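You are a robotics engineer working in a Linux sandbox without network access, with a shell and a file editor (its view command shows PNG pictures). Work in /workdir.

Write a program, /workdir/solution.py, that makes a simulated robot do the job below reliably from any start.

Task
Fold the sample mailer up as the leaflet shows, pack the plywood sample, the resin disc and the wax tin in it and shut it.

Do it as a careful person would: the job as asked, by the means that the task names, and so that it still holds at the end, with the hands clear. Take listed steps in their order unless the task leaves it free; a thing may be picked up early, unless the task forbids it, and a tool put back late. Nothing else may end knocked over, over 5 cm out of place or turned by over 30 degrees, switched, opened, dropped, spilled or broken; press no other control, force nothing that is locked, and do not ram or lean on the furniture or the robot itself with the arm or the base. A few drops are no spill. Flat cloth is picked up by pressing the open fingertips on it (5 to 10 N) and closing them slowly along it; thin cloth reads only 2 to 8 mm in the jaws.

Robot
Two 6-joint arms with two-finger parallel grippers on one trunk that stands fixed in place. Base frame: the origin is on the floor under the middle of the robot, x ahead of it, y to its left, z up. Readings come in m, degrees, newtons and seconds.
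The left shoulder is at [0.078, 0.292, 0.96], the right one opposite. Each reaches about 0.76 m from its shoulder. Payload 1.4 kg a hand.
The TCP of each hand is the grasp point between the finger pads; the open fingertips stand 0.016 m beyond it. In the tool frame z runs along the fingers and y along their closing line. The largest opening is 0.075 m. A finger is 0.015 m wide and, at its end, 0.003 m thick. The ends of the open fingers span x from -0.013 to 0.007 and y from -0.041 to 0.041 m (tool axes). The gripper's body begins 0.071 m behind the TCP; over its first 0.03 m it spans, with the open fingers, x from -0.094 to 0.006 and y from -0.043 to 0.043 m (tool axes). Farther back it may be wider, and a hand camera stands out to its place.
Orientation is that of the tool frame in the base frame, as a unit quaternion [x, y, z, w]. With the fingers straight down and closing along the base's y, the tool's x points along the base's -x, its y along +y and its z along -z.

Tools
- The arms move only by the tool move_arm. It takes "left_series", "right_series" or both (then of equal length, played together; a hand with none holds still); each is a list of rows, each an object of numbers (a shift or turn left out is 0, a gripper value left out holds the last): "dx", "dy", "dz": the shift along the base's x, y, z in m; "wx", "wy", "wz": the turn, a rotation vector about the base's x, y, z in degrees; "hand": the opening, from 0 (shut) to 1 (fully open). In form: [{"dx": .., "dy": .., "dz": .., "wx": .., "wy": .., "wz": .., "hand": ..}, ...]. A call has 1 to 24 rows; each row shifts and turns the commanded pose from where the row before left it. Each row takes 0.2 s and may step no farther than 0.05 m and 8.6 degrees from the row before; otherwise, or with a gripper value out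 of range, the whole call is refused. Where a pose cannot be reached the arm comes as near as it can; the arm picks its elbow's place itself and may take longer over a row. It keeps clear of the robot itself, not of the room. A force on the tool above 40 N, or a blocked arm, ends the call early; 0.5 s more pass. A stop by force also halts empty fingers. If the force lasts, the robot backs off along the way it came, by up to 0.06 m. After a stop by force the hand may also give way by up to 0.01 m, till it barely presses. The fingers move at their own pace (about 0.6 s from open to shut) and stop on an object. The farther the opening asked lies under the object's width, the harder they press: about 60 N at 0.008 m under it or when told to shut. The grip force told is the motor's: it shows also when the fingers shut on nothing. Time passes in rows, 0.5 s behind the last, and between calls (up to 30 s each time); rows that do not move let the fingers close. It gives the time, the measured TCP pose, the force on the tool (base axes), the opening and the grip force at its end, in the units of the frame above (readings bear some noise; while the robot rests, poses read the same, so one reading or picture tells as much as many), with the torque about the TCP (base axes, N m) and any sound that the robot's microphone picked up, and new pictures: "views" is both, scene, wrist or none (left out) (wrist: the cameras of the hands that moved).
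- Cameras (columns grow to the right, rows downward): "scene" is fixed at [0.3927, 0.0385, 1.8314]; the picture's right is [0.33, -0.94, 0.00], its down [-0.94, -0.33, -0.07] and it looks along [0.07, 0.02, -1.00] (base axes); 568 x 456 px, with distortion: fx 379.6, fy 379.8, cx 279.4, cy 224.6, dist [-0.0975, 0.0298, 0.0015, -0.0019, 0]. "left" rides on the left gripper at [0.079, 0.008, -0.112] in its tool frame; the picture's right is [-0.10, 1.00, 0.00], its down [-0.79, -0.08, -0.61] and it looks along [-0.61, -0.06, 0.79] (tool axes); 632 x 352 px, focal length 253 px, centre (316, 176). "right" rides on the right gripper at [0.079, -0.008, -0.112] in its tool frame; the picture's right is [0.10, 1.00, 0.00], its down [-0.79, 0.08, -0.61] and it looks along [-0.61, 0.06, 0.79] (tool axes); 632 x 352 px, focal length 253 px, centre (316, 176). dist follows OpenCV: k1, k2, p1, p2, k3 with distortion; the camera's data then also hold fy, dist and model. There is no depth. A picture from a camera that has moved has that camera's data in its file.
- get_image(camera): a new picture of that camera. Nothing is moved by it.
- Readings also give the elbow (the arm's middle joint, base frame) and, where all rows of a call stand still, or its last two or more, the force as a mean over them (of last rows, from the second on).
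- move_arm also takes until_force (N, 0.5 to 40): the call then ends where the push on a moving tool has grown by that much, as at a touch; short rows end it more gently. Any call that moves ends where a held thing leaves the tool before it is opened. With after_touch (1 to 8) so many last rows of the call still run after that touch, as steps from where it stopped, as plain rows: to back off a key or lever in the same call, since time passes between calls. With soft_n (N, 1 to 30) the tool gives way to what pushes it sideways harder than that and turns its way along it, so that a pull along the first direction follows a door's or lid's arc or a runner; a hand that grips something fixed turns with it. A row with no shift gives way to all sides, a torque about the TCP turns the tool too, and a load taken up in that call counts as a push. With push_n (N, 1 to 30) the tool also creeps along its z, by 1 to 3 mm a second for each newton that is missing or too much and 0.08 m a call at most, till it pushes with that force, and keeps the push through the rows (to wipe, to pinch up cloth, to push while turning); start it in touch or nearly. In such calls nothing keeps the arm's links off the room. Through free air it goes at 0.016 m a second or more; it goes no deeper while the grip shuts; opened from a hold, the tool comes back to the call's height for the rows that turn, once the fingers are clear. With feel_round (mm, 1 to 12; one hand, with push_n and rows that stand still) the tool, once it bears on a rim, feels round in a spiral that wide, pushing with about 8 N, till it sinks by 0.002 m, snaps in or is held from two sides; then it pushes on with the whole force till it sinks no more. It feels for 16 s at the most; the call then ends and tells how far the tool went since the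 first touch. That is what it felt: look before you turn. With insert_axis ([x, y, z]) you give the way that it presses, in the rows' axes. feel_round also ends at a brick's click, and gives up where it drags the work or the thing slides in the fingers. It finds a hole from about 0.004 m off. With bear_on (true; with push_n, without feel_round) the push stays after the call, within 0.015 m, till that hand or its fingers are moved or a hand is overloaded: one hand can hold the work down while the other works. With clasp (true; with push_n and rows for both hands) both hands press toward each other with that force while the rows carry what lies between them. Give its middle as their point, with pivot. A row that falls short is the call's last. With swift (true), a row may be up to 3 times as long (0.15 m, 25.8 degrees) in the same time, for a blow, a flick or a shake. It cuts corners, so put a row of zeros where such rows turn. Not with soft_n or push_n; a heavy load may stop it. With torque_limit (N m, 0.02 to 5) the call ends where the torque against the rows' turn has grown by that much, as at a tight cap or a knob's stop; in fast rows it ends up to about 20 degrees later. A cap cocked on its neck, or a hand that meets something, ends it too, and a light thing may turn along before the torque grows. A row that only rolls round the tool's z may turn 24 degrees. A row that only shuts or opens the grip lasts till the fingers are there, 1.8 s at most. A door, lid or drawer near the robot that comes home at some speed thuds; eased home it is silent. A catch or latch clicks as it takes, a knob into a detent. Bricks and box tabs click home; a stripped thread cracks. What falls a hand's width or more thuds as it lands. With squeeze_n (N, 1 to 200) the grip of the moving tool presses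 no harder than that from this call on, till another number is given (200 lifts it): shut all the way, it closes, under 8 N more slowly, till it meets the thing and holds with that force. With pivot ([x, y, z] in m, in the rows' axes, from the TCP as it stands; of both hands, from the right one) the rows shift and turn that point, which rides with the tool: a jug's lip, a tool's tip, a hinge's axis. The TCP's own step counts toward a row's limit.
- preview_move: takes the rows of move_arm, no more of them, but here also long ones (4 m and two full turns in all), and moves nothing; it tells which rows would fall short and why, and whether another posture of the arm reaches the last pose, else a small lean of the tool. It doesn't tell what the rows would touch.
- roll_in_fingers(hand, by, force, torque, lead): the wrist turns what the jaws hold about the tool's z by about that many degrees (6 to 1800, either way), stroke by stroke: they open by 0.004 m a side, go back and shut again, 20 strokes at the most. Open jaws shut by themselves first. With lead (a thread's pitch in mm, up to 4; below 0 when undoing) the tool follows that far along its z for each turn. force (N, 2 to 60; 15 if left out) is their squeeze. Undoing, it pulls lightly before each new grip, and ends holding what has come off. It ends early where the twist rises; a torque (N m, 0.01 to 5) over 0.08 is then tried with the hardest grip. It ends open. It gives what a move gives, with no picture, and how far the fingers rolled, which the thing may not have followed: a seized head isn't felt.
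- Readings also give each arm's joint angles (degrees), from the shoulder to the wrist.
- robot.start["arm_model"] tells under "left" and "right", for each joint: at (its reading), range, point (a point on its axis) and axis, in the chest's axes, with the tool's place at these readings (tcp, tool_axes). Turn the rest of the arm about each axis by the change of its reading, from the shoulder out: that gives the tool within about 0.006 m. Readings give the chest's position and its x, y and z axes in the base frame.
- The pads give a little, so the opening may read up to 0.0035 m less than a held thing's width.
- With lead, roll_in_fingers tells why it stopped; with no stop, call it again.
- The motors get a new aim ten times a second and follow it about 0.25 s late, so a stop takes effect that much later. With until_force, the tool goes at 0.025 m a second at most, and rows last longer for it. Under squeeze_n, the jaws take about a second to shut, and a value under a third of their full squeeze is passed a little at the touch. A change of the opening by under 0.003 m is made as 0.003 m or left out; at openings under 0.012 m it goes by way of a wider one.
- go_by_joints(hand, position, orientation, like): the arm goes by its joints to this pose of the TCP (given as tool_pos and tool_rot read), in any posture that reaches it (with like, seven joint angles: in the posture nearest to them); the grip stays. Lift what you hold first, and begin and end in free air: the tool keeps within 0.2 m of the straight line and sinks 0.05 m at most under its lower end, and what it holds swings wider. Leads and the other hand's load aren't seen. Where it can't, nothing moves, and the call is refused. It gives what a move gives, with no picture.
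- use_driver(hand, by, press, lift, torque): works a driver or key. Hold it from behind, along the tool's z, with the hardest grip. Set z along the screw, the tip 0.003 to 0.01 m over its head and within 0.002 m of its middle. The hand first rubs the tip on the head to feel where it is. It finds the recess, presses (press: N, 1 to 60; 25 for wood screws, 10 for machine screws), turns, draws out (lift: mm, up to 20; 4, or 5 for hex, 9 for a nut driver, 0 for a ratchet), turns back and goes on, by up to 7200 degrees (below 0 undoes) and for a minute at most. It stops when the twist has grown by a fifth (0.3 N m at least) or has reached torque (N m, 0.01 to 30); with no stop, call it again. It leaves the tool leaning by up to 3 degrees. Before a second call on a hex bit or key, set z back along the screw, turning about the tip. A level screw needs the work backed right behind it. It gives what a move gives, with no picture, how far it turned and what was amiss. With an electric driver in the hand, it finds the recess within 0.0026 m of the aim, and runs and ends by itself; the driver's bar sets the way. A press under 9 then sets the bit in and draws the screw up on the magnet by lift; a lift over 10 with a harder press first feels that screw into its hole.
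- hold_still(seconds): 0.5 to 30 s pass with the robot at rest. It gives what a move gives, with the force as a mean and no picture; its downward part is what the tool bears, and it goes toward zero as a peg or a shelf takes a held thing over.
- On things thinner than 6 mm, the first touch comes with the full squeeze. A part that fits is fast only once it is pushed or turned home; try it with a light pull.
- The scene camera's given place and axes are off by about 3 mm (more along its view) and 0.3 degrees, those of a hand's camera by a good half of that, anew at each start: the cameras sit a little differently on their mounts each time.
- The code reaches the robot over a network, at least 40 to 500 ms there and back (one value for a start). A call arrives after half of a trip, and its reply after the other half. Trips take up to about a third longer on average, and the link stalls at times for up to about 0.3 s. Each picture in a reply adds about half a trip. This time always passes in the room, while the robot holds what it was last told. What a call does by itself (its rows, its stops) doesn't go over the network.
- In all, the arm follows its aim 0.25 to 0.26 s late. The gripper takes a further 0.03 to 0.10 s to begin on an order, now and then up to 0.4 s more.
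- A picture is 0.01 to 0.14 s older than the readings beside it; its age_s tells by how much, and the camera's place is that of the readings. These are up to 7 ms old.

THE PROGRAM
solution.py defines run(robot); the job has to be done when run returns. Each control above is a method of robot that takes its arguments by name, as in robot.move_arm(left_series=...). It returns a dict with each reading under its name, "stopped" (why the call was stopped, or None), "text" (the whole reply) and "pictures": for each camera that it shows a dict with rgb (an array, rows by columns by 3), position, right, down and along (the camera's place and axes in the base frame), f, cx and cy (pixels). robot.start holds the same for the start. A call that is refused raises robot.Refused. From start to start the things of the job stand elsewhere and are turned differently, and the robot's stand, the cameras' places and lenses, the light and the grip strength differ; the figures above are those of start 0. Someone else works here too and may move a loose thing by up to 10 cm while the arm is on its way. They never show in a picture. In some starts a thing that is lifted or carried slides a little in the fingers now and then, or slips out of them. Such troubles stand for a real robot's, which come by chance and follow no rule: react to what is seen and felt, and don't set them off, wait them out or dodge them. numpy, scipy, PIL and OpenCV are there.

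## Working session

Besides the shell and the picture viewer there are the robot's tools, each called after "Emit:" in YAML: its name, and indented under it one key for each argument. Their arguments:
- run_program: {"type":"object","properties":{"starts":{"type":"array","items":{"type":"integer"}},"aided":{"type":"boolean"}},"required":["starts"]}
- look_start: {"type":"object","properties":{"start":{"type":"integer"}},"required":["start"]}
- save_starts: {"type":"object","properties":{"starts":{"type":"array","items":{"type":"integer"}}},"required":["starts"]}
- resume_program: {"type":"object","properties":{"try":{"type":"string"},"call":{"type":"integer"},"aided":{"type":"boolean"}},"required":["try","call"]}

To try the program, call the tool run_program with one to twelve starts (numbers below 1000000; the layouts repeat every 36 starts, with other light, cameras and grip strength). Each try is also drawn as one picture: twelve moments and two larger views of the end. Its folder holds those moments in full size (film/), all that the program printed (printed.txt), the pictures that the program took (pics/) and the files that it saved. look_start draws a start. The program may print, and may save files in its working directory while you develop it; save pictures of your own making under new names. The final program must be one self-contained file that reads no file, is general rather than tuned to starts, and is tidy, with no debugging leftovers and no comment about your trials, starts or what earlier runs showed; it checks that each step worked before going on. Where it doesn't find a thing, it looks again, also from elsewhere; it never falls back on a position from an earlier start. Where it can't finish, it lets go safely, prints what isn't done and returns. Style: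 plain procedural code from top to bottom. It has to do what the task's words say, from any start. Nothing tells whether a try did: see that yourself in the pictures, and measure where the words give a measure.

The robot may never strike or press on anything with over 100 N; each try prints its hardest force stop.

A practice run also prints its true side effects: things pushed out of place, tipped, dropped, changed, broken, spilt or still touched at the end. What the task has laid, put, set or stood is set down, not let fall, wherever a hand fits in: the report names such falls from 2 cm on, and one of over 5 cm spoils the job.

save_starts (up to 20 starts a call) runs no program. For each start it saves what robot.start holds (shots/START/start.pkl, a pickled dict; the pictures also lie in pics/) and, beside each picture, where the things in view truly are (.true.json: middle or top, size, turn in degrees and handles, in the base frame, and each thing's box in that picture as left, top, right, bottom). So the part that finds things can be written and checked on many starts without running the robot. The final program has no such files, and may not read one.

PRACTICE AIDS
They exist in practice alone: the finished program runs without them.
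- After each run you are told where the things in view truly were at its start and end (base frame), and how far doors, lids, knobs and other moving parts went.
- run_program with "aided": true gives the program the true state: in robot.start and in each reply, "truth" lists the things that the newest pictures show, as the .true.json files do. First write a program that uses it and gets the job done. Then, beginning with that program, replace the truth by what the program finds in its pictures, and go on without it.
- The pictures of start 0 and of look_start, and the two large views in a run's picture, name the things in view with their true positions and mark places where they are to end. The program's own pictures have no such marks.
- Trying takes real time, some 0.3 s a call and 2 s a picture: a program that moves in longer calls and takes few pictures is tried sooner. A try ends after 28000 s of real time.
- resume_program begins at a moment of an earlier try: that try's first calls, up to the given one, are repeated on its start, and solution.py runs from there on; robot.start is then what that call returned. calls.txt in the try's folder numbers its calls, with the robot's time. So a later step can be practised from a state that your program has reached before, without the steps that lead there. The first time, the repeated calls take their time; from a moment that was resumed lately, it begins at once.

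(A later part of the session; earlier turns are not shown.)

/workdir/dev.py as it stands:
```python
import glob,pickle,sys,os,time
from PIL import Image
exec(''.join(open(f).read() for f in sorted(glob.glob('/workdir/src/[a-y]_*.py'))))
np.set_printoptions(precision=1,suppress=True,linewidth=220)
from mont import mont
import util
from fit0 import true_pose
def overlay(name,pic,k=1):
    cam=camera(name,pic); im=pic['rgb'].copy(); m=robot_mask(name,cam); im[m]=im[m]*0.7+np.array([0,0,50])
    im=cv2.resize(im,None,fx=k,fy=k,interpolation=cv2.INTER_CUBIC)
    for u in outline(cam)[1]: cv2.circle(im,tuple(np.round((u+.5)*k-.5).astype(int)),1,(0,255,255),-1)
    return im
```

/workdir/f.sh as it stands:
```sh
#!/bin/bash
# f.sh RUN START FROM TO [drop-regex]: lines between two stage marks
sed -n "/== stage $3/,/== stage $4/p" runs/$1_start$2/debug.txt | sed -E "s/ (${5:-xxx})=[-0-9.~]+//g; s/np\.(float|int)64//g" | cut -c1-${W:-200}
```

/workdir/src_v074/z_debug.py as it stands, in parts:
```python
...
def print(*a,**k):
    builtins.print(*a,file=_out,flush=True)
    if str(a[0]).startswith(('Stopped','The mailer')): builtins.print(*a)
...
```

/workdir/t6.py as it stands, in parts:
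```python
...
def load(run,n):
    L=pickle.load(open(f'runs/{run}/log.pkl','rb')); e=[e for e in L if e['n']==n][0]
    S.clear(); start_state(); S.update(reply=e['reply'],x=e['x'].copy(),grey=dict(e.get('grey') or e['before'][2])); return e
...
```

```bash
cd /workdir && cat src/h_shut.py; ./f.sh 082 2084 7 9 'LFE|LBE|RFE|RBE|LO|RO|LT|RT|LI|RI' | head -120
```

```text
# ---------------------------------------------------------------- shutting

SHUT_HEIGHT = 63.0


def fold_wing(hand):
    """Sweeps a wing forward with one finger, till the jaws can pinch it against the lid."""
    tool = held(180, 55, 0)
    r, shift = panel_frames(folds())["lid"]
    _, lid, z = r @ [0, 151, CARD / 2] + shift

    def front_pad(x, y):
        return at(hand, (x, lid + y, z), tool, max(0, 14 - y), 1)

    go(hand, at(hand, (175, 20, 130), held(160, 50, 0)), at(hand, (160, lid + 30, z), held(165, 55, 0)),
       front_pad(124, 30))
    say('behind', hand, finger=1)
    follow(hand, [front_pad(*place) for place in ((124, -5), (122, -20), (114, -31), (101, -37), (86, -39), (70, -36),
                                                  (60, -28))])
    go(hand, at(hand, (58, lid - 4, z), tool, 42))
    go(hand, at(hand, (58, lid - 4, z), tool, 13))
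    wait(3)
    say('pinched', hand)
    go(hand, at(hand, (58, lid - 4, z), tool, 42))
    go(hand, front_pad(62, -54))
    go(hand, front_pad(115, -54), at(hand, (170, 5, 130), held(160, 50, 0), 68),
       at(hand, (190, -50, 115), held(130, 20, 0), 54))
    expect({hand + " wing": 94}, 8)
    expect({"lid": folds()["lid"]}, 5)


def on_lid(panel, y, lid, flap, x=0.0, depth=0.0):
    """Where a point of the lid or the flap is at these angles; depth counts from the outer face inward."""
    r, shift = panel_frames({"back": np.interp(lid, [-6, 0, 9], [85, 89, 91]), "lid": lid, "flap": flap})[panel]
    return r @ [x, y, depth] + shift


def bend_flap(hand):
    """Grips the flap by its corner and turns it forward, while the lid is kept from coming along."""
    def grip(lid, flap, opening=0.0, out=0.0):
        tip = on_lid("flap", 219 + 0.5 * out, lid, flap, 58 + 0.87 * out, CARD / 2)
        return at(hand, tip, turn([lid + flap - 2, 0, 0]) @ held(180, 58, 0), opening)

    lid, flap = folds()["lid"], folds()["flap"]
    go(hand, at(hand, (150, 20, 190), held(165, 50, 0), 40), grip(lid, flap, 40, 50), grip(lid, flap, 40))
    go(hand, grip(lid, flap))
    say('flap gripped', hand)
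    follow(hand, [grip(*angles) for angles in ((-3, 20), (-7, 42), (-11, 62), (-14, 82)) if angles[1] > flap])
    wait(3)
    say('flap bent', hand)
    go(hand, grip(-12, 64), grip(-4, 48))
    go(hand, grip(-4, 48, 24))
    go(hand, grip(-4, 48, 24, 60))
    expect({"lid": -3, "flap": 47}, 6)


def over_lid(pitch):
    return turn([pitch, 0, 0]) @ held(180, 10, 0)


def on_top(hand, lid, pitch, opening):
    """The pose with the rear finger on the lid, at this angle of the lid."""
    return at(hand, on_lid("lid", 166, lid, 90, 22), over_lid(pitch), opening, -1)


def tuck_flap(hand):
    """Pinches the flap's crease, and brings the lid down with the flap led in behind the front wall.

    Where the lid is blocked, the hand goes back the way it came, and the result is False."""
    def pinch(lid, flap, pitch, slack, gap=0.0):
        spot = np.interp(lid, [62, 70], [35, 26])
        opening = min(52, spot * sin(flap) / cos(lid - pitch) + 2 + slack) if flap > 90 else 52
        return at(hand, on_lid("flap", 194.3 + spot, lid, flap, 22, -gap), over_lid(pitch), opening, 1)

    for _ in range(3):
        before, above = S["x"][POSE].copy(), shifted(pinch(folds()["lid"], folds()["flap"], 14, 0, 14), [0, 0, 22])
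        go(hand, at(hand, (120, 60, 215), held(170, 35, -45), 52), above)
        may_have_slid(2, 1)
        look("scene", *HANDS)
        say('above flap'); est()
        if abs(S["x"][POSE] - before).max() < 10:
            break
    lid, flap = folds()["lid"], folds()["flap"]
    way = [pinch(*values) for values in (
        (lid, flap, 14, 0, 14), (lid, flap, 12, 0), (4, 62, 10, 0), (8, 82, 8, 0), (10, 100, 6, 12), (11, 114, 5, 7),
        (13, 126, 5, 0), (24, 126, 12, 0), (35, 126, 19, 0), (45, 126, 25, 0), (54, 126, 30, 0), (62, 124, 33, 0),
        (70, 118, 25, 0))]
    go(hand, way[0])
    if not follow(hand, way[1:], speed=80):
        reached = np.argmin([np.linalg.norm(pose[0] - true_arm(hand)[0]) for pose in way])
        if reached < len(way) - 2:
            go(hand, *way[reached::-1], above, speed=80)
            say('blocked', hand)
            return False
    go(hand, on_top(hand, 78, 15, 35), speed=80)
    say('in', hand)
    return True


def press_lid(hand):
    """Presses the lid down; True if it goes right home."""
    go(hand, on_top(hand, 82, 0, 50), on_top(hand, 88, 0, 50), speed=60)
    say('down', hand)
    for force in (15, 26):
        press(hand, force, 4)
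        height = tip_of(hand, -1)[2]
        say('pressed', hand, finger=-1)
        if height < SHUT_HEIGHT:
            break
    wait(3)
    let_go(hand, 50)
    return height < SHUT_HEIGHT


def fold_wings_and_flap():
    beside = ((165, -40, 130), held(160, 30, 0), 30)
    for holder, worker in (HANDS[::-1], HANDS):
        stand_by(left=beside, right=beside)
        grip_front(holder)
        may_have_slid(4, 1.5)
        look(worker)
        for _ in range(3):
            fold_wing(worker)
            if check(worker + " wing", worker) > 85:
                break
        else:
            raise Trouble(f"the {worker} wing does not stay in")
        free_front(holder)
    for _ in range(3):
        stand_by(left=beside, right=beside)
        grip_front("left")
        bend_flap("right")
        free_front("left")
        go("left", at("left", (190, -40, 130), held(150, 30, 0), 60))
        if check("flap", *HANDS, slid=4) > 32:
            return
    raise Trouble("the flap does not stay bent")


def shut_box():
    for _ in range(3):
        if folds()["lid"] > 62:
            travel("right", shifted(on_top("right", 82, 0, 50), [0, 0, 45]), 130)
        tucked = folds()["lid"] > 62 or tuck_flap("right")
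        home = tucked and press_lid("right")
        expect({"lid": 91 if home else 73 if tucked else 8, "flap": 102 if tucked and not home else 88}, 4)
        expect({"back": 91}, 1)
        move(200, **{hand: way_to(hand, at(hand, (190, -20, 130), held(160, 30, 0), 60), 130) for hand in HANDS})
        may_have_slid(6, 3)
        shares = look("scene", *HANDS,
                      guesses=[{"lid": lid, "flap": flap} for lid in range(0, 81, 10) for flap in (45, 75)])
        say(f'shut {np.array(shares) * 100}'); est()
        if not agreed(shares):
            raise Trouble("the mailer does not look as it should")
        if home and folds()["lid"] > 82 and min(shares) > 0.8:
            return
    raise Trouble("the lid does not stay shut")
    == stage 7
#659 972s/1531 front gripped R [ 47.6 -50.2  35.6] F[-2.4 -4.  22.4] o2 front=89.8 back=89.4 lid=-1.1 LW=14.6 RW=-1.1 M[411.   1. 741.] -87 t0
#661 976s/1540 behind L [128.9  80.  101.5] F[-4.6 -0.9  0.7] o0 front=89.8 back=89.4 lid=-1.1 LW=14.6 RW=-1.1 M[411.   1. 742.] -87 t0
#671 992s/1584 pinched L [ 62.4  43.2 101.1] F[0.  0.3 0.5] o13 front=89.9 lid=0.3 flap=1.0 LW=161.5 M[412.   1. 742.] -87 t0
#676 999s/1605 check left wing front=89.8 back=89.3 LW=93.8 RW=-1.1 M[412.   1. 742.] -87 t0
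   est  [421.6   1.7 -87. ] front=89~1 back=81~0 lid=12~0 LW=95~8 RW=5~1
#691 1019s/1637 front gripped L [ 52.7 -50.7  34.9] F[-3.5  2.1 22.7] o2 front=89.6 back=89.4 LW=93.8 RW=-1.1 M[412.   1. 742.] -87 t1
#693 1022s/1646 behind R [123.   80.6 103.8] F[ 7.   0.2 -1.1] o0 front=89.6 back=89.4 LW=93.8 RW=-1.1 M[412.   1. 742.] -87 t1
#703 1037s/1687 pinched R [ 57.7  44.4 104.1] F[ 0.7 -0.8  1.7] o13 front=88.6 flap=0.9 RW=163.7 M[412.   1. 742.] -87 t0
#708 1043s/1708 check right wing front=88.6 back=89.4 lid=-0.3 LW=93.8 RW=95.0 M[412.   1. 742.] -87 t0
   est  [420.9   0.9 -87.1] front=89~1 back=82~0 lid=11~1 LW=89~7 RW=95~8
#722 1063s/1742 front gripped L [ 52.6 -51.3  33.8] F[-2.7  3.  23.1] o2 front=89.1 back=89.5 LW=93.7 RW=94.8 M[409.  -1. 742.] -88 t1
#724 1067s/1752 flap gripped R [ 57.   21.6 171.6] F[ 0.5 -0.4  0.8] o0 front=88.9 back=89.5 lid=-1.4 flap=0.6 LW=93.7 RW=94.8 M[409.  -1. 742.] -88 t0
#729 1076s/1777 flap bent R [ 58.   58.8 154.4] F[-0.8 -0.1  2.4] o0 front=88.7 back=87.7 lid=-7.9 LW=93.7 RW=94.8 M[409.  -1. 742.] -88 t0
   pic 739 right 0.55
    guess {'flap': 0} 882
#739 1086s/1801 check flap lid=-1.2 flap=-0.3 LW=93.7 RW=94.8 M[409.  -1. 741.] -88 t0
   est  [417.9  -0.7 -88.1] front=90~0 back=82~0 lid=10~1 flap=-4~1 LW=87~3 RW=92~5
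#751 1105s/1829 front gripped L [ 52.3 -49.3  34.5] F[-1.8  1.2 22.6] o2 front=88.9 back=89.3 lid=-1.1 LW=93.7 RW=94.8 M[408.  -2. 742.] -89 t1
#753 1109s/1839 flap gripped R [ 57.4  25.2 172.1] F[-2.1 -0.1  0.7] o0 front=88.7 back=89.3 lid=-1.4 flap=-0.4 LW=93.7 RW=94.8 M[409.  -2. 742.] -89 t0
#758 1118s/1863 flap bent R [ 58.   58.9 155. ] F[-1.   0.2  0.2] o0 front=88.5 back=88.0 lid=-7.2 flap=-0.4 LW=93.7 RW=94.8 M[409.  -2. 742.] -89 t0
   pic 768 right 0.0
    guess {'flap': 0} 2065
#768 1128s/1886 check flap lid=-1.3 flap=-0.4 LW=93.7 RW=94.8 M[409.  -2. 741.] -89 t0
   est  [417.4  -2.1 -88.4] front=90~0 back=83~0 lid=9~0 flap=-4~1 LW=87~2 RW=92~4
#780 1146s/1913 front gripped L [ 53.  -50.1  35.6] F[-1.5  1.9 22.6] o2 front=89.0 back=89.3 lid=-1.0 LW=93.6 RW=94.8 M[407.  -3. 742.] -89 t1
#782 1150s/1923 flap gripped R [ 56.3  24.6 172.6] F[ 0.2 -0.6 -0.2] o0 front=88.8 back=89.4 lid=-1.2 flap=-0.5 LW=93.6 RW=94.7 M[407.  -3. 742.] -89 t0
#787 1160s/1947 flap bent R [ 57.9  58.3 154.8] F[-1.2 -0.1  1.8] o0 front=88.8 back=87.9 lid=-7.5 flap=-0.5 LW=93.6 RW=94.7 M[407.  -3. 742.] -89 t0
   pic 797 right 0.0
    guess {'flap': 0} 1940
#797 1170s/1970 check flap back=89.2 lid=-1.4 flap=-0.6 LW=93.6 RW=94.7 M[407.  -3. 741.] -89 t0
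   est  [415.8  -3.7 -88.6] front=90~0 back=83~0 lid=9~0 flap=-5~1 LW=88~2 RW=91~3
    TROUBLE the flap does not stay bent
#814 1197s/2006 front gripped R [ 47.4 -49.5  36.4] F[-2.  -2.1 22.6] o2 front=89.5 back=89.3 lid=-1.1 LW=93.6 RW=94.7 M[404.  -3. 741.] -89 t0
#816 1200s/2013 behind L [129.1  78.5 103.4] F[ 3.8  0.4 -1. ] o0 front=89.8 back=89.4 lid=-1.1 LW=93.6 RW=94.7 M[404.  -3. 742.] -89 t0
#826 1217s/2049 pinched L [ 62.8  43.6 104.6] F[ 1.1  0.2 -1.1] o11 front=89.9 lid=0.5 LW=164.6 RW=94.7 M[405.  -2. 742.] -89 t0
#831 1223s/2066 check left wing front=89.9 back=90.1 lid=0.3 LW=96.1 RW=94.7 M[405.  -2. 742.] -89 t0
   est  [410.9  -2.2 -87.9] front=90~0 back=83~0 lid=11~1 flap=-6~1 LW=95~8 RW=91~3
#845 1242s/2091 front gripped L [ 53.6 -49.7  35.8] F[-0.6  0.1 22.3] o2 front=89.4 back=90.0 LW=96.0 RW=94.7 M[402.  -2. 742.] -89 t1
#847 1246s/2099 behind R [121.8  77.6 105.1] F[ 2.5 -0.3 -0.4] o0 front=89.4 back=90.0 LW=96.0 RW=94.7 M[402.  -3. 742.] -89 t1
#857 1266s/2141 pinched R [ 57.4  42.3 104.3] F[0.8 0.2 0.9] o13 front=88.5 lid=0.9 flap=0.3 LW=96.0 RW=163.7 M[403.  -3. 742.] -89 t0
#862 1273s/2159 check right wing front=88.5 back=89.9 lid=-0.4 LW=96.0 RW=98.2 M[403.  -3. 742.] -89 t0
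   est  [411.8  -2.4 -88.5] front=90~0 back=84~0 lid=11~1 flap=-7~1 LW=90~6 RW=95~8
#876 1292s/2181 front gripped L [ 53.7 -50.9  35.6] F[ 0.  -0.5 22.5] o2 front=89.0 back=89.9 lid=-0.5 LW=95.9 RW=98.1 M[399.  -4. 742.] -89 t0
#878 1296s/2189 flap gripped R [ 67.6  53.9 184.2] F[ -0.5 -14.7  14.5] o0 front=87.8 back=89.7 lid=0.9 flap=-1.1 LW=95.9 RW=98.1 M[408.   2. 741.] -84 t0
#880 1301s/2199 flap bent R [ 65.9  74.3 183.9] F[  2.3 -10.3   9. ] o0 front=87.8 back=89.2 lid=-7.4 flap=1.1 LW=95.9 RW=98.1 M[408.   3. 741.] -84 t0
   pic 890 right 0.59
    guess {'flap': 0} 1203
#890 1311s/2223 check flap back=89.2 lid=-1.0 flap=-1.3 LW=95.9 RW=98.1 M[404.   0. 741.] -87 t0
   est  [412.3  -0.6 -86.4] front=90~0 back=84~0 lid=8~0 flap=-6~1 LW=92~3 RW=92~5
#902 1330s/2247 front gripped L [ 53.7 -50.2  35.4] F[-3.3  3.3 24.6] o2 front=88.9 back=89.4 lid=-0.9 LW=95.9 RW=98.1 M[403.   0. 742.] -87 t1
#904 1334s/2256 flap gripped R [ 68.   56.9 183.2] F[  4.1 -15.2  15.2] o0 front=87.9 back=89.9 lid=0.7 flap=-1.6 LW=95.9 RW=98.0 M[410.   6. 741.] -82 t0
#906 1339s/2268 flap bent R [ 67.3  74.4 183.8] F[  0.  -10.    7.9] o0 front=87.9 back=89.5 lid=-6.2 flap=1.1 LW=95.9 RW=98.0 M[410.   6. 741.] -82 t0
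   pic 916 right 0.58
    guess {'flap': 10} 535
#916 1349s/2290 check flap lid=-0.4 flap=-0.7 LW=95.9 RW=98.0 M[408.   4. 741.] -84 t0
   est  [417.3   3.6 -83.5] front=90~0 back=84~0 lid=8~0 flap=-4~1 LW=91~2 RW=91~3
#927 1367s/2313 front gripped L [ 54.5 -50.6  35.1] F[-0.4  1.  22.3] o2 front=89.0 back=89.3 lid=-0.4 LW=95.8 RW=98.0 M[406.   3. 742.] -84 t0
#929 1371s/2323 flap gripped R [ 68.4  55.9 182.1] F[  3.3 -14.2  15.3] o0 front=88.1 back=89.8 lid=0.3 flap=-0.4 LW=95.8 RW=98.0 M[413.  10. 741.] -79 t0
#931 1376s/2336 flap bent R [ 67.3  73.7 182.8] F[  1.1 -10.5   8.6] o0 front=88.0 back=89.5 lid=-6.5 flap=1.0 LW=95.8 RW=98.0 M[413.  10. 741.] -79 t0
   pic 941 right 0.6
    guess {'flap': 20} 393
   pic 941 right 0.63
#941 1387s/2359 check flap lid=-1.1 flap=-1.4 LW=95.8 RW=98.0 M[410.   8. 741.] -81 t0
   est  [419.5   7.5 -82.4] front=90~0 back=84~0 flap=22~1 LW=91~2 RW=92~2
    TROUBLE the flap does not stay bent
Stopped because the flap does not stay bent. Not done: folding the wings and the flap; shutting the lid.
```

```bash
cd /workdir && W=210 ./f.sh 082 2084 5 7 'LFE|LBE|RFE|RBE|LI|RI' | grep -v "^#.* push \|^#.* up \|gripped" | head -150; python3 - <<'E'
import json
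d=json.load(open('/workdir/runs/082_start2084/pics/'+sorted(x for x in __import__('os').listdir('/workdir/runs/082_start2084/pics') if x.endswith('scene.json'))[0]))
print(d)
E
```

```text
    == stage 5
#339 494s/746 side front=71.9 back=65.7 lid=0.8 LW=14.7 RW=0.3 RT=1.1 M[391.  -5. 741.] -89 t0
   est  [399.4  -6.  -88.7] front=73~1 back=63~0 lid=5~0 LW=16~0
#355 516s/779 free L [229.2 -22.5  48.1] F[ 2.7 -1.9 -1.8] o60 front=71.9 back=65.7 lid=0.7 LT=3.7 RW=0.3 RT=1.0 M[392.  -5. 741.] -89 t0
   est  [401.2  -5.3 -88.8] front=73~1 back=63~0 lid=4~0 LW=16~0 LT=3~3
#369 534s/808 free L [231.1 -20.1  47.5] F[ 2.2 -1.6  0. ] o60 front=71.9 back=65.7 lid=0.7 LT=11.2 RW=0.3 RT=1.0 M[393.  -4. 741.] -88 t0
   est  [402.5  -4.5 -88.5] front=73~1 back=63~0 lid=4~0 LW=16~0 LT=13~3
#373 543s/822 over L [111.  -20.   21.5] F[-0.6  2.5  1.5] o70 front=71.9 back=65.8 lid=0.7 LW=14.7 LO=0.7 LT=149.6 RT=1.0 M[394.  -4. 741.] -88 t0
#377 547s/832 side front=71.9 back=65.8 lid=0.7 LW=14.7 LT=86.1 RT=1.0 M[394.  -4. 741.] -88 t0
   est  [402.1  -4.4 -88.3] front=73~1 back=63~0 lid=4~0 LW=16~0 LO=2~1 LT=88~4
#381 559s/851 raised L [109.2 -15.2  94.4] F[-0.3  2.  -2.4] o2 front=71.9 back=65.8 lid=0.7 LW=14.7 LO=69.4 LT=30.5 RT=1.0 M[395.  -3. 741.] -88 t0
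#387 565s/866 side front=71.9 back=65.8 lid=0.7 LO=35.9 LT=55.1 RT=1.0 M[395.  -3. 741.] -88 t0
   est  [403.1  -3.5 -88.2] front=73~1 back=63~0 lid=4~0 LW=16~0 LO=37~1 LT=60~5
#393 578s/885 held L [ 63.9  49.4 170. ] F[ 6.   0.6 -0.3] o0 front=71.9 back=85.0 lid=7.5 flap=5.3 LW=14.7 RW=-2.0 RT=1.0 M[394.  -2. 741.] -87 t0
#401 593s/908 held L [ 38.4 -50.6  48.3] F[-2.2  0.1  0.5] o0 front=92.4 back=81.1 lid=1.4 LO=35.7 LT=55.1 RW=-1.5 RT=1.0 M[395.  -1. 741.] -87 t0
#404 598s/917 squared front=83.8 back=81.1 lid=1.4 LW=14.8 LO=35.7 LT=55.1 RW=-1.5 RT=0.9 M[395.  -1. 741.] -87 t0
#407 600s/924 side front=83.8 back=81.1 lid=1.4 LW=14.8 LO=35.7 LT=55.1 RW=-1.5 RT=0.9 M[395.  -1. 741.] -87 t0
   est  [403.8  -2.2 -87.2] front=82~2 back=77~1 lid=8~1 LW=16~0 LO=37~1 LT=60~4
#413 613s/942 held L [ 63.6  50.3 169.9] F[6.1 1.1 0.5] o0 front=83.8 back=86.0 lid=6.3 flap=4.5 LW=14.8 RW=-1.4 RT=0.9 M[395.  -1. 741.] -87 t0
#421 628s/965 held L [ 38.2 -51.4  49. ] F[-2.1  0.8  0.8] o0 front=91.3 back=81.1 lid=1.4 LO=35.7 LT=55.1 RW=-1.4 RT=0.9 M[395.   0. 741.] -87 t0
#424 633s/972 squared front=83.8 back=81.1 lid=1.4 LW=14.8 LO=35.7 LT=55.1 RW=-1.4 RT=0.9 M[396.   0. 741.] -87 t0
#427 636s/979 side front=83.8 back=81.1 lid=1.4 LW=14.8 LO=35.7 LT=55.1 RW=-1.4 RT=0.9 M[396.   0. 741.] -87 t0
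   est  [404.3  -0.8 -86.6] front=82~3 back=77~1 lid=8~1 LW=16~0 LO=37~1 LT=61~4
#428 639s/984 before L [149.8 -16.   18.6] F[-3.5  0.7  4.1] o54 front=83.8 back=81.1 lid=1.4 LW=14.8 LO=48.6 LT=94.0 RW=-1.4 RT=0.9 M[396.   0. 741.] -87 t0
#439 squeezed fr=83.7 bk=81.4 O=90.0 T=67.8 I=112.3 tab x=91.91 z=2.71 open 8.4 grip 58 F[ 2.7 -3.5  1.1] tip [91.9  1.4 14.8]
   !! 444 ['heard: click']
#446 dragged 17 fr=88.3 bk=87.6 O=90.4 T=94.1 I=86.4 tab x=91.85 z=-0.44 open 9.5 grip 13 F[-7.   4.5 16.9] tip [92.2  5.9 17.1]
#453 dragged 17 fr=88.4 bk=88.2 O=90.4 T=94.1 I=86.4 tab x=91.85 z=-0.44 open 9.5 grip 16 F[-7.5  1.7 19.9] tip [92.   6.2 18.3]
#455 open fr=88.4 bk=88.1 O=89.5 T=94.1 I=85.2 tab x=90.58 z=-0.32 open 30.2 grip 0 F[ 1.3 -0.6 -2.2] tip [92.3  0.8 22.1]
#461 681s/1067 locked ['left'] lid=-1.4 LW=14.3 LO=89.5 LT=94.1 RW=-1.3 RO=0.3 RT=0.8 M[398.   0. 741.] -87 t0
   est  [410.1   0.3 -87.9] front=88~2 back=81~1 lid=11~1 LW=24~1 LO=90~1 LT=90~2 RW=5~1
   pic 477 scene 0.52
   pic 477 scene 0.51
    rival [(0.7723577235772358), (0.5172413793103449)] [(0.7723577235772358), (0.5091743119266054)] -109
#477 700s/1102 side front=88.4 back=87.0 lid=-3.0 LW=14.4 LO=89.5 LT=94.1 RW=-1.3 RT=0.8 M[400.  -1. 741.] -87 t0
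   est  [412.3   0.8 -87.5] front=88~2 back=80~0 lid=11~1 LW=23~1 LO=90~0 LT=90~2 RW=5~1
#492 720s/1135 free R [230.7 -19.6  44.4] F[0.4 0.5 2.3] o60 front=88.5 back=87.1 lid=-2.6 LW=14.4 LO=89.5 LT=94.1 RT=4.4 M[401.  -1. 741.] -87 t0
   est  [411.6  -0.9 -86.9] front=88~2 back=80~0 lid=10~1 LW=23~1 LO=90~0 LT=90~2 RW=5~1 RT=3~3
#505 738s/1166 free R [232.3 -20.4  44.2] F[-1.5  0.1  1.9] o60 front=88.5 back=87.3 LW=14.4 LO=89.5 LT=94.1 RT=14.9 M[402.  -2. 741.] -87 t0
   est  [411.8  -1.3 -86.9] front=89~2 back=81~0 lid=10~1 LW=23~1 LO=90~0 LT=90~2 RW=5~1 RT=15~3
#509 747s/1182 over R [112.1 -19.2  19.2] F[-0.8 -2.8  2.7] o70 front=88.5 back=87.4 LO=89.5 LT=94.1 RT=154.0 M[402.  -2. 741.] -87 t0
#513 751s/1192 side front=88.5 back=87.4 lid=-2.3 LW=14.4 LO=89.5 LT=94.1 RW=-1.2 RT=88.8 M[402.  -2. 741.] -87 t0
   est  [415.8  -0.4 -87.5] front=89~2 back=80~0 lid=10~1 LW=23~1 LO=90~0 LT=90~2 RW=5~1 RT=89~4
#517 761s/1210 raised R [111.4 -12.7  91.3] F[-1.  -2.6 -2.6] o2 front=88.6 back=87.4 LO=89.5 LT=94.1 RW=-1.2 RO=70.6 RT=30.3 M[404.  -3. 741.] -87 t0
#523 768s/1228 side front=88.6 back=87.5 lid=-2.2 LW=14.4 LO=89.5 LT=94.1 RW=-1.2 RT=55.7 M[403.  -4. 741.] -87 t0
   est  [416.7  -1.2 -87.3] front=89~2 back=80~0 lid=10~1 LW=22~1 LO=90~0 LT=90~2 RW=5~1 RO=35~1 RT=64~5
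#524 772s/1232 before R [150.8 -16.1  14.7] F[ 0.5 -2.2  3.1] o55 front=88.6 back=87.5 lid=-2.2 LW=14.4 LO=89.5 LT=94.1 RW=-1.2 RO=54.9 RT=102.1 M[404.  -4. 741.] -87 t0
   !! 534 ['stopped in row 1 (left hand): the force on the tool passed its limit at 40 N (the readings are from after the stop); the commanded pose is now the measured one']
#535 squeezed fr=88.5 bk=87.6 O=90.0 T=68.7 I=111.4 tab x=91.87 z=2.61 open 8.4 grip 58 F[ 3.4  1.9 -1.3] tip [92.6  1.1 11.9]
   !! 543 ['heard: click']
#543 dragged 17 fr=88.8 bk=88.6 O=90.4 T=88.7 I=91.7 tab x=91.72 z=0.21 open 9.2 grip 26 F[-10.7  -3.3  27.2] tip [92.1  5.5 23. ]
#550 dragged 17 fr=89.3 bk=89.3 O=90.4 T=94.0 I=86.4 tab x=91.74 z=-0.43 open 9.5 grip 18 F[-8.8 -3.1 23.4] tip [92.6  5.  15.8]
#552 open fr=89.3 bk=89.3 O=89.5 T=94.0 I=85.2 tab x=90.48 z=-0.31 open 30.2 grip 0 F[ 0.1 -0.8 -1.7] tip [92.3 -0.7 18.8]
#558 815s/1317 locked ['left', 'right'] lid=-1.1 flap=1.1 LW=14.4 LO=89.5 LT=94.5 RW=-1.2 RO=89.5 RT=94.0 M[410.   0. 741.] -87 t0
   est  [422.6   0.1 -87. ] front=88~2 back=82~0 lid=11~0 LW=25~1 LO=90~0 LT=90~2 RW=6~1 RO=90~1 RT=90~2
   checkpoint 558
    == stage 6
#560 819s/1321 see plywood sample 0.81 [ 383. -412.  -91.] was [ 380. -410.   90.] grasp 0 31 front=89.4 back=89.3 lid=-1.1 flap=1.1 LW=14.4 LO=89.5 LT=94.5 RW=-1.2 RO=89.5 RT=94.0 M[410.   0. 741.] -87 t0
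#564 826s/1328 lifted plywood sample at 7.1 R [409.1 -62.   35.4] F[ 3.  -2.  -2.8] o44 front=89.4 back=89.3 lid=-1.1 flap=1.1 LW=14.4 LO=89.5 LT=94.5 RT=94.0 M[410.   0. 741.] -87 t0
#568 831s/1338 in hand plywood sample 0.77 -2.0 R [183.6 -18.   36.2] F[-2.1 -1.1  1.6] o44 front=89.4 LW=14.4 LO=89.5 LT=94.5 RW=-1.2 RO=89.5 RT=94.0 M[410.   0. 741.] -87 t0
   true ply [ 401. -186.  779.] y94 t0 res [ 497. -412.  748.] y158 t0 wax [544. 437. 749.] y38 t0 | est ply [ 383. -412.  -91.] res [ 513. -410.   90.] wax [554. 440.   0.]
#574 840s/1350 lowered at 50 0 R [50.9  0.1 15.8] F[-1.5 -0.6  0. ] o44 front=89.4 back=89.3 lid=-1.1 LW=14.4 LT=94.5 RW=-1.2 RO=89.5 RT=94.0 M[410.   0. 742.] -87 t0
#577 844s/1357 released R [51.3  0.5 13.1] F[-3.2 -2.9  3.2] o51 front=89.4 back=89.3 lid=-1.1 LW=14.4 LT=94.5 RW=-1.2 RO=89.5 RT=94.0 M[410.   0. 741.] -87 t0
#583 852s/1368 in box plywood sample 1.47 [53.1  0.1  0. ] front=89.4 back=89.3 lid=-1.1 flap=1.1 LW=14.4 LT=94.5 RW=-1.2 RO=89.5 RT=94.0 M[410.   0. 741.] -87 t0
   true ply [414. -54. 752.] y94 t0 res [ 497. -412.  748.] y158 t0 wax [544. 437. 749.] y38 t0 | est ply [ 383. -412.  -91.] res [ 513. -410.   90.] wax [554. 440.   0.]
#587 861s/1378 see resin disc 0.69 [ 555. -411.    0.] was [ 513. -410.   90.] grasp 46 39 front=89.4 back=89.3 lid=-1.1 flap=1.1 LW=14.4 LO=89.5 LT=94.5 RW=-1.2 RT=94.0 M[410.   0. 741.] -87 t0
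#589 864s/1381 see resin disc 0.72 [ 558. -407.    0.] was [ 555. -411.    0.] grasp 47 39 front=89.4 back=89.3 lid=-1.1 flap=1.1 LW=14.4 LO=89.5 LT=94.5 RW=-1.2 RO=89.5 RT=94.0 M[410.   0. 741.] -87 t0
#593 871s/1388 lifted resin disc at 7.0 R [409.6 118.3  35. ] F[ 1.3 -0.9 -2.3] o41 front=89.4 back=89.3 lid=-1.1 flap=1.1 LW=14.4 LO=89.5 LT=94.5 RO=89.5 RT=94.0 M[410.   0. 741.] -87 t0
   true res [ 400. -186.  778.] y114 t1 wax [544. 437. 749.] y38 t0 | est res [ 558. -407.    0.] wax [554. 440.   0.]
#602 886s/1412 lowered at -56 19 R [-56.3  19.   15.8] F[-0.2 -0.4  1.3] o41 front=89.4 back=89.3 lid=-1.4 LW=14.5 LO=89.5 LT=94.5 RO=89.5 RT=94.0 M[411.   0. 743.] -87 t1
#606 891s/1421 released R [-57.4  21.   13.9] F[-3.1 -2.6  3. ] o50 front=89.4 back=89.0 lid=-2.7 LW=14.5 LO=89.5 LT=94.5 RO=89.5 RT=94.1 M[412.   1. 742.] -87 t1
#612 900s/1433 in box plywood sample 1.45 [53.1  0.3  0. ] front=89.4 back=89.1 lid=-1.5 flap=1.0 LW=14.6 LT=94.5 RW=-1.2 RO=89.5 RT=94.1 M[412.   1. 741.] -87 t0
#612 900s/1433 in box resin disc 0.63 [-53.9  22.8  87.1] front=89.4 back=89.1 lid=-1.5 flap=1.0 LW=14.6 LT=94.5 RW=-1.2 RO=89.5 RT=94.1 M[412.   1. 741.] -87 t0
   true ply [416. -53. 752.] y93 t0 res [431.  55. 751.] y113 t0 wax [544. 437. 749.] y38 t0 | est res [ 558. -407.    0.] wax [554. 440.   0.]
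#616 909s/1442 see wax tin 0.71 [553. 438.   0.] was [554. 440.   0.] grasp -44 25 flap=1.0 LW=14.6 LO=89.5 LT=94.5 RW=-1.2 RO=89.5 RT=94.1 M[412.   1. 741.] -87 t0
#620 916s/1449 lifted wax tin at 7.0 L [431.4 153.2  30.5] F[-0.6 -0.9 -2.3] o46 flap=1.0 LW=14.6 LO=89.5 LT=94.5 RW=-1.2 RO=89.5 RT=94.1 M[412.   1. 741.] -87 t0
#624 922s/1459 in hand wax tin 0.65 8.2 L [186.7 -22.   32.2] F[-3.   1.6  0.1] o46 front=89.4 back=89.1 lid=-1.5 flap=1.0 LW=14.6 LO=89.5 LT=94.5 M[412.   1. 741.] -87 t0
   true ply [416. -53. 752.] y93 t0 res [431.  55. 751.] y113 t0 wax [383. 188. 779.] y83 t1 | est wax [553. 438.   0.]
#630 932s/1471 lowered at 4 -18 L [  4.  -18.5  15.6] F[-3.   3.   1.6] o46 front=89.4 back=89.1 lid=-1.5 LO=89.5 LT=94.5 RO=89.5 M[412.   1. 741.] -87 t0
#640 943s/1491 released L [  5.4 -15.9   7.4] F[-0.9 -0.3 10.3] o54 front=89.5 back=89.3 lid=-1.2 LO=89.5 LT=94.5 RO=89.5 M[412.   1. 741.] -87 t0
#646 952s/1502 in box plywood sample 1.81 [54.1  0.3  0. ] front=89.5 back=89.3 lid=-1.2 flap=1.0 LW=14.6 LO=89.5 LT=94.5 RT=94.1 M[412.   1. 741.] -87 t0
#646 952s/1502 in box resin disc 0.68 [-51.9  22.6  87.2] front=89.5 back=89.3 lid=-1.2 flap=1.0 LW=14.6 LO=89.5 LT=94.5 RT=94.1 M[412.   1. 741.] -87 t0
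#646 952s/1502 in box wax tin 0.71 [ -7.5 -10.6  87.2] front=89.5 back=89.3 lid=-1.2 flap=1.0 LW=14.6 LO=89.5 LT=94.5 RT=94.1 M[412.   1. 741.] -87 t0
   true ply [416. -53. 752.] y93 t0 res [431.  55. 751.] y113 t0 wax [400.   9. 752.] y81 t0 | est wax [553. 438.   0.]
   checkpoint 648
    == stage 7
{'position': [0.4685, -0.7033, 1.5025], 'right': [0.9999, -0.0154, 0.0], 'down': [-0.0098, -0.6354, -0.7721], 'along': [0.0119, 0.772, -0.6355], 'f': 504.1, 'cx': 279.4, 'cy': 224.6, 'fy': 504.3, 'dist': [-0.0975, 0.0298, 0.0015, -0.0019, 0], 'model': 'radial', 'age_s': 0.053}
```

```bash
cd /workdir && cat d21.py; cat src/z_debug.py | sed -n 1,106p
```

```text
# d21.py RUN N... : overlays of logged pictures (state before use | after)
import sys,pickle
exec(open('/workdir/dev.py').read())
start_state(); L=pickle.load(open(f'/workdir/runs/{sys.argv[1]}/log.pkl','rb')); ims=[]; seen=set()
for l in L:
    if l['n'] in map(int,sys.argv[2:]) and 'share' in l and (l['n'],l['name']) not in seen:
        seen.add((l['n'],l['name'])); S.update(x=l['x'],reply=l['reply'],grey=l['before'][2]); im=overlay(l['name'],l['picture'])
        if l['name']=='scene':
            c=project(camera('scene',l['picture']),mailer_frame()[1]).astype(int); im=cv2.resize(im[max(0,c[1]-66):c[1]+66,max(0,c[0]-118):c[0]+119],(632,352),interpolation=cv2.INTER_CUBIC)
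        cv2.putText(im,"%d %s %s"%(l["n"],l["name"],l["share"] and round(l["share"],2)),(5,20),0,0.6,(255,255,0),2); ims.append(im)
while len(ims)%3: ims.append(ims[0]*0)
Image.fromarray(np.vstack([np.hstack(ims[i:i+3]) for i in range(0,len(ims),3)])).save('/workdir/v/a.png')
# ==== development only
import pickle, copy, time, os
np.set_printoptions(precision=1, suppress=True, linewidth=220)
LOG=[]; MOVES=[]; T0=time.time()
import builtins, traceback
_out=open('debug.txt','w')
def print(*a,**k):
    builtins.print(*a,file=_out,flush=True)
    if str(a[0]).startswith(('Stopped','The mailer')): builtins.print(*a)
SHORT={'front wall':'front','back wall':'back','lid':'lid','tuck flap':'flap'}
for _h in HANDS:
    SHORT.update({_h+' '+a:_h+' '+b for a,b in (('front ear','front ear'),('back ear','back ear'),('lid wing','wing'),('outer wall','outer'),('wall top','top'),('inner wall','inner'))})
def abbr(n): return ''.join(w[0] for w in n.split()).upper() if ' ' in n else n
def truth_of(r):
    T={k:t for k,(n,t) in S.get('T',{}).items() if n>S['n']-3}
    T.update({t['name']:t for t in (r.get('truth') or []) if t['name'] not in T or S.get('last',0)>=S['T'][t['name']][0]})
    return T,{SHORT[k[14:]]:t['now'] for k,t in T.items() if k[14:] in SHORT}
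def say(tag,*hands,**kw):
    r=S['reply']; T,A=truth_of(r); m=T.get('sample mailer')
    print(f"#{S.get('n',0)} {r['time']:.0f}s/{time.time()-T0:.0f} {tag}",*[f"{h[0].upper()} {tip_of(h,kw.get('finger',0))} F{np.array(r[h+'_force'])} o{r[h+'_opening']*1000:.0f}" for h in hands],
          ' '.join(f"{abbr(k)}={A[k]:.1f}" for k in CREASES if k in A and abs(A[k])>=0.3), (f"M{np.array(m['centre'])*1000} {m['yaw']:.0f} t{m['tilt']}" if m else ''),flush=True)
def est(tag=''):
    sd=np.sqrt(np.diag(S['cov']))[FOLDS]
    print('   est',tag,S['x'][POSE],' '.join(f"{abbr(k)}={a:.0f}~{s:.0f}" for (k,a),s in zip(folds().items(),sd) if abs(a)>=2),flush=True)
_take=take
def take(reply):
    S['n']=S['last']=S.get('n',0)+1
    extra=[x for x in reply['text'].split('\n') if x and not x.startswith(('left_','right_','time','chest','stops so far')) and 'joints allow' not in x]
    if any('as much as was asked' in x for x in extra): pass
    elif extra or reply['stopped']: print('   !!',S['n'],[x[:260] for x in extra] or reply['stopped'],flush=True)
    MOVES.append((S['n'],copy.deepcopy(S['sent']),{k:v for k,v in reply.items() if k!='pictures'},S['x'].copy()))
    return _take(reply)
_use=use_picture
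def use_picture(name,picture):
    before=(S['x'].copy(),S['cov'].copy(),dict(S['grey']))
    share=_use(name,picture)
    LOG.append(dict(n=S['n'],name=name,picture=picture,reply={k:v for k,v in S['reply'].items() if k!='pictures'},before=before,x=S['x'].copy(),share=share))
    if share is None or share<0.7: print('   pic',S['n'],name,share and round(share,2))
    return share
def note(*a): print('   ',*a,flush=True)
def merge(r):
    """keeps the newest truth of each thing"""
    if r.get('truth'):
        for t in r['truth']: S.setdefault('T',{})[t['name']]=(S['n'],t)
def photo(name):
    r=S['robot'].get_image(camera=name); S['n']=S.get('n',0)+1; merge(r)
    if 'click' in r['text']: print('   !! click in picture'); S['clicks']+=r['text'].count('click')
    return r['pictures'][name]
def shoot(name):
    picture=photo(name)
    LOG.append(dict(n=S['n'],name=name,picture=picture,reply={k:v for k,v in S['reply'].items() if k!='pictures'},x=S['x'].copy(),shot=True,grey=dict(S['grey'])))
    return view_of(name,picture)
def things():
    T=truth_of(S['reply'])[0]
    print('   true',*[f"{n[:3]} {np.array(T[n]['centre'])*1000} y{T[n]['yaw']:.0f} t{T[n].get('tilt')}" for n in SIZE if n in T],'| est',*[f"{n[:3]} {p}" for n,p in S['items'].items()],flush=True)
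def checkpoint():
    pickle.dump({k:v for k,v in S.items() if k!='robot'},open(f"state_{S['n']}.pkl",'wb')); print('   checkpoint',S['n'],flush=True)
def restore(robot,path):
    S.update(pickle.load(open(path,'rb'))); S['robot']=robot; S['reply']=dict(S['reply'],**{k:v for k,v in robot.start.items() if k!='pictures'}) if 'left_tool_pos' in robot.start else S['reply']
def aided_start(robot):
    start_state(); S.update(robot=robot,reply=robot.start,pictures={},n=0)
    S['sent']={h:(*read_pose(h),75.0) for h in HANDS}
    m=truth_of(robot.start)[0]['sample mailer']
    for j,v in enumerate([m['centre'][0]*1000,m['centre'][1]*1000,m['yaw']]): reset(j,v,0.6)
def snap(*names):
    for n in names: photo(n)
_run=run
def run(robot):
    try: experiment(robot)
    except Exception: print('Stopped by',traceback.format_exc()[-900:])
    finally: pickle.dump(LOG,open('log.pkl','wb')); pickle.dump(MOVES,open('moves.pkl','wb'))
def sync():
    """aided: take mailer pose and folds from the truth"""
    T,A=truth_of(S['reply']); m=T.get('sample mailer')
    if m:
        for j,v in enumerate([m['centre'][0]*1000,m['centre'][1]*1000,m['yaw']]): reset(j,v,0.6)
    expect(A,0.5)
def rewind(robot,run,state,n):
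    """state of an earlier checkpoint, with the commands and estimate of call n of that run"""
    restore(robot,f'/workdir/runs/{state}')
    m=[m for m in pickle.load(open(f'/workdir/runs/{run}/moves.pkl','rb')) if m[0]<=n][-1]
    S['sent'],S['x'],S['n']=m[1],m[3],n
    if 'left_tool_pos' not in robot.start or robot.start['time']==0: S['reply']=m[2]
def tab(hand,tag):
    A=truth_of(S['reply'])[1]; o,t,i=[A.get(hand+' '+k,np.nan) for k in('outer','top','inner')]; r=S['reply']
    print(f"#{S['n']} {tag} fr={A.get('front',np.nan):.1f} bk={A.get('back',np.nan):.1f} O={o:.1f} T={t:.1f} I={i:.1f} tab x={98.2+58*cos(o)+6.9*cos(o+t)+59.2*cos(o+t+i):.2f} z={1.3+58*sin(o)+6.9*sin(o+t)+59.2*sin(o+t+i):.2f} open {r[hand+'_opening']*1000:.1f} grip {r[hand+'_grip_force']:.0f} F{np.array(r[hand+'_force'])} tip {tip_of(hand)}",flush=True)
def full(hand,tag,cams=('scene','left','right')):
    A={}
    for c in cams: snap(c); A.update(truth_of(S['reply'])[1])
    o,t,i=[A.get(hand+' '+k,np.nan) for k in('outer','top','inner')]; r=S['reply']
    print(f"#{S['n']} {tag} O={o:.1f} T={t:.1f} I={i:.1f} x={98.2+58*cos(o)+6.9*cos(o+t)+59.2*cos(o+t+i):.1f} fr={A.get('front',np.nan):.1f} bk={A.get('back',np.nan):.1f}",*[f"| {h[0]} {tip_of(h)} F{np.array(r[h+'_force'])} o{r[h+'_opening']*1000:.1f} g{r[h+'_grip_force']:.0f}" for h in (hand,OTHER[hand])],flush=True)
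def balls(hand, pose):
    """The hand and forearm as balls: centre and radius."""
    position, tool, _ = pose
    _, _, points, axes = forward(hand, inverse(hand, position, tool))
    local = np.array([[-3, 0, 0, 14], [-14, 0, -40, 26], [-20, 22, -86, 30], [-20, -22, -86, 30], [-68, 22, -86, 30],
                      [-68, -22, -86, 30], [-44, 0, -130, 40], [30, 0, -125, 18], [78, 0, -120, 22]], float)
    links = [[*points[4], 45], [*(points[3] + points[4]) / 2, 45], [*(points[4] + 60 * SIDE[hand] * axes[4]), 36]]
    links += [[*(points[3] + (points[2] - points[3]) * k / 5), 45] for k in range(6)]
    return np.vstack([np.c_[position + local[:, :3] @ tool.T, local[:, 3]], links])


def apart(a, b):
    return (np.linalg.norm(a[:, None, :3] - b[:, :3], axis=2) - a[:, 3:] - b[:, 3]).min()
```

```bash
cd /workdir && python3 d21.py 082_start2084 461 558 739
```

```text
(no output)
```

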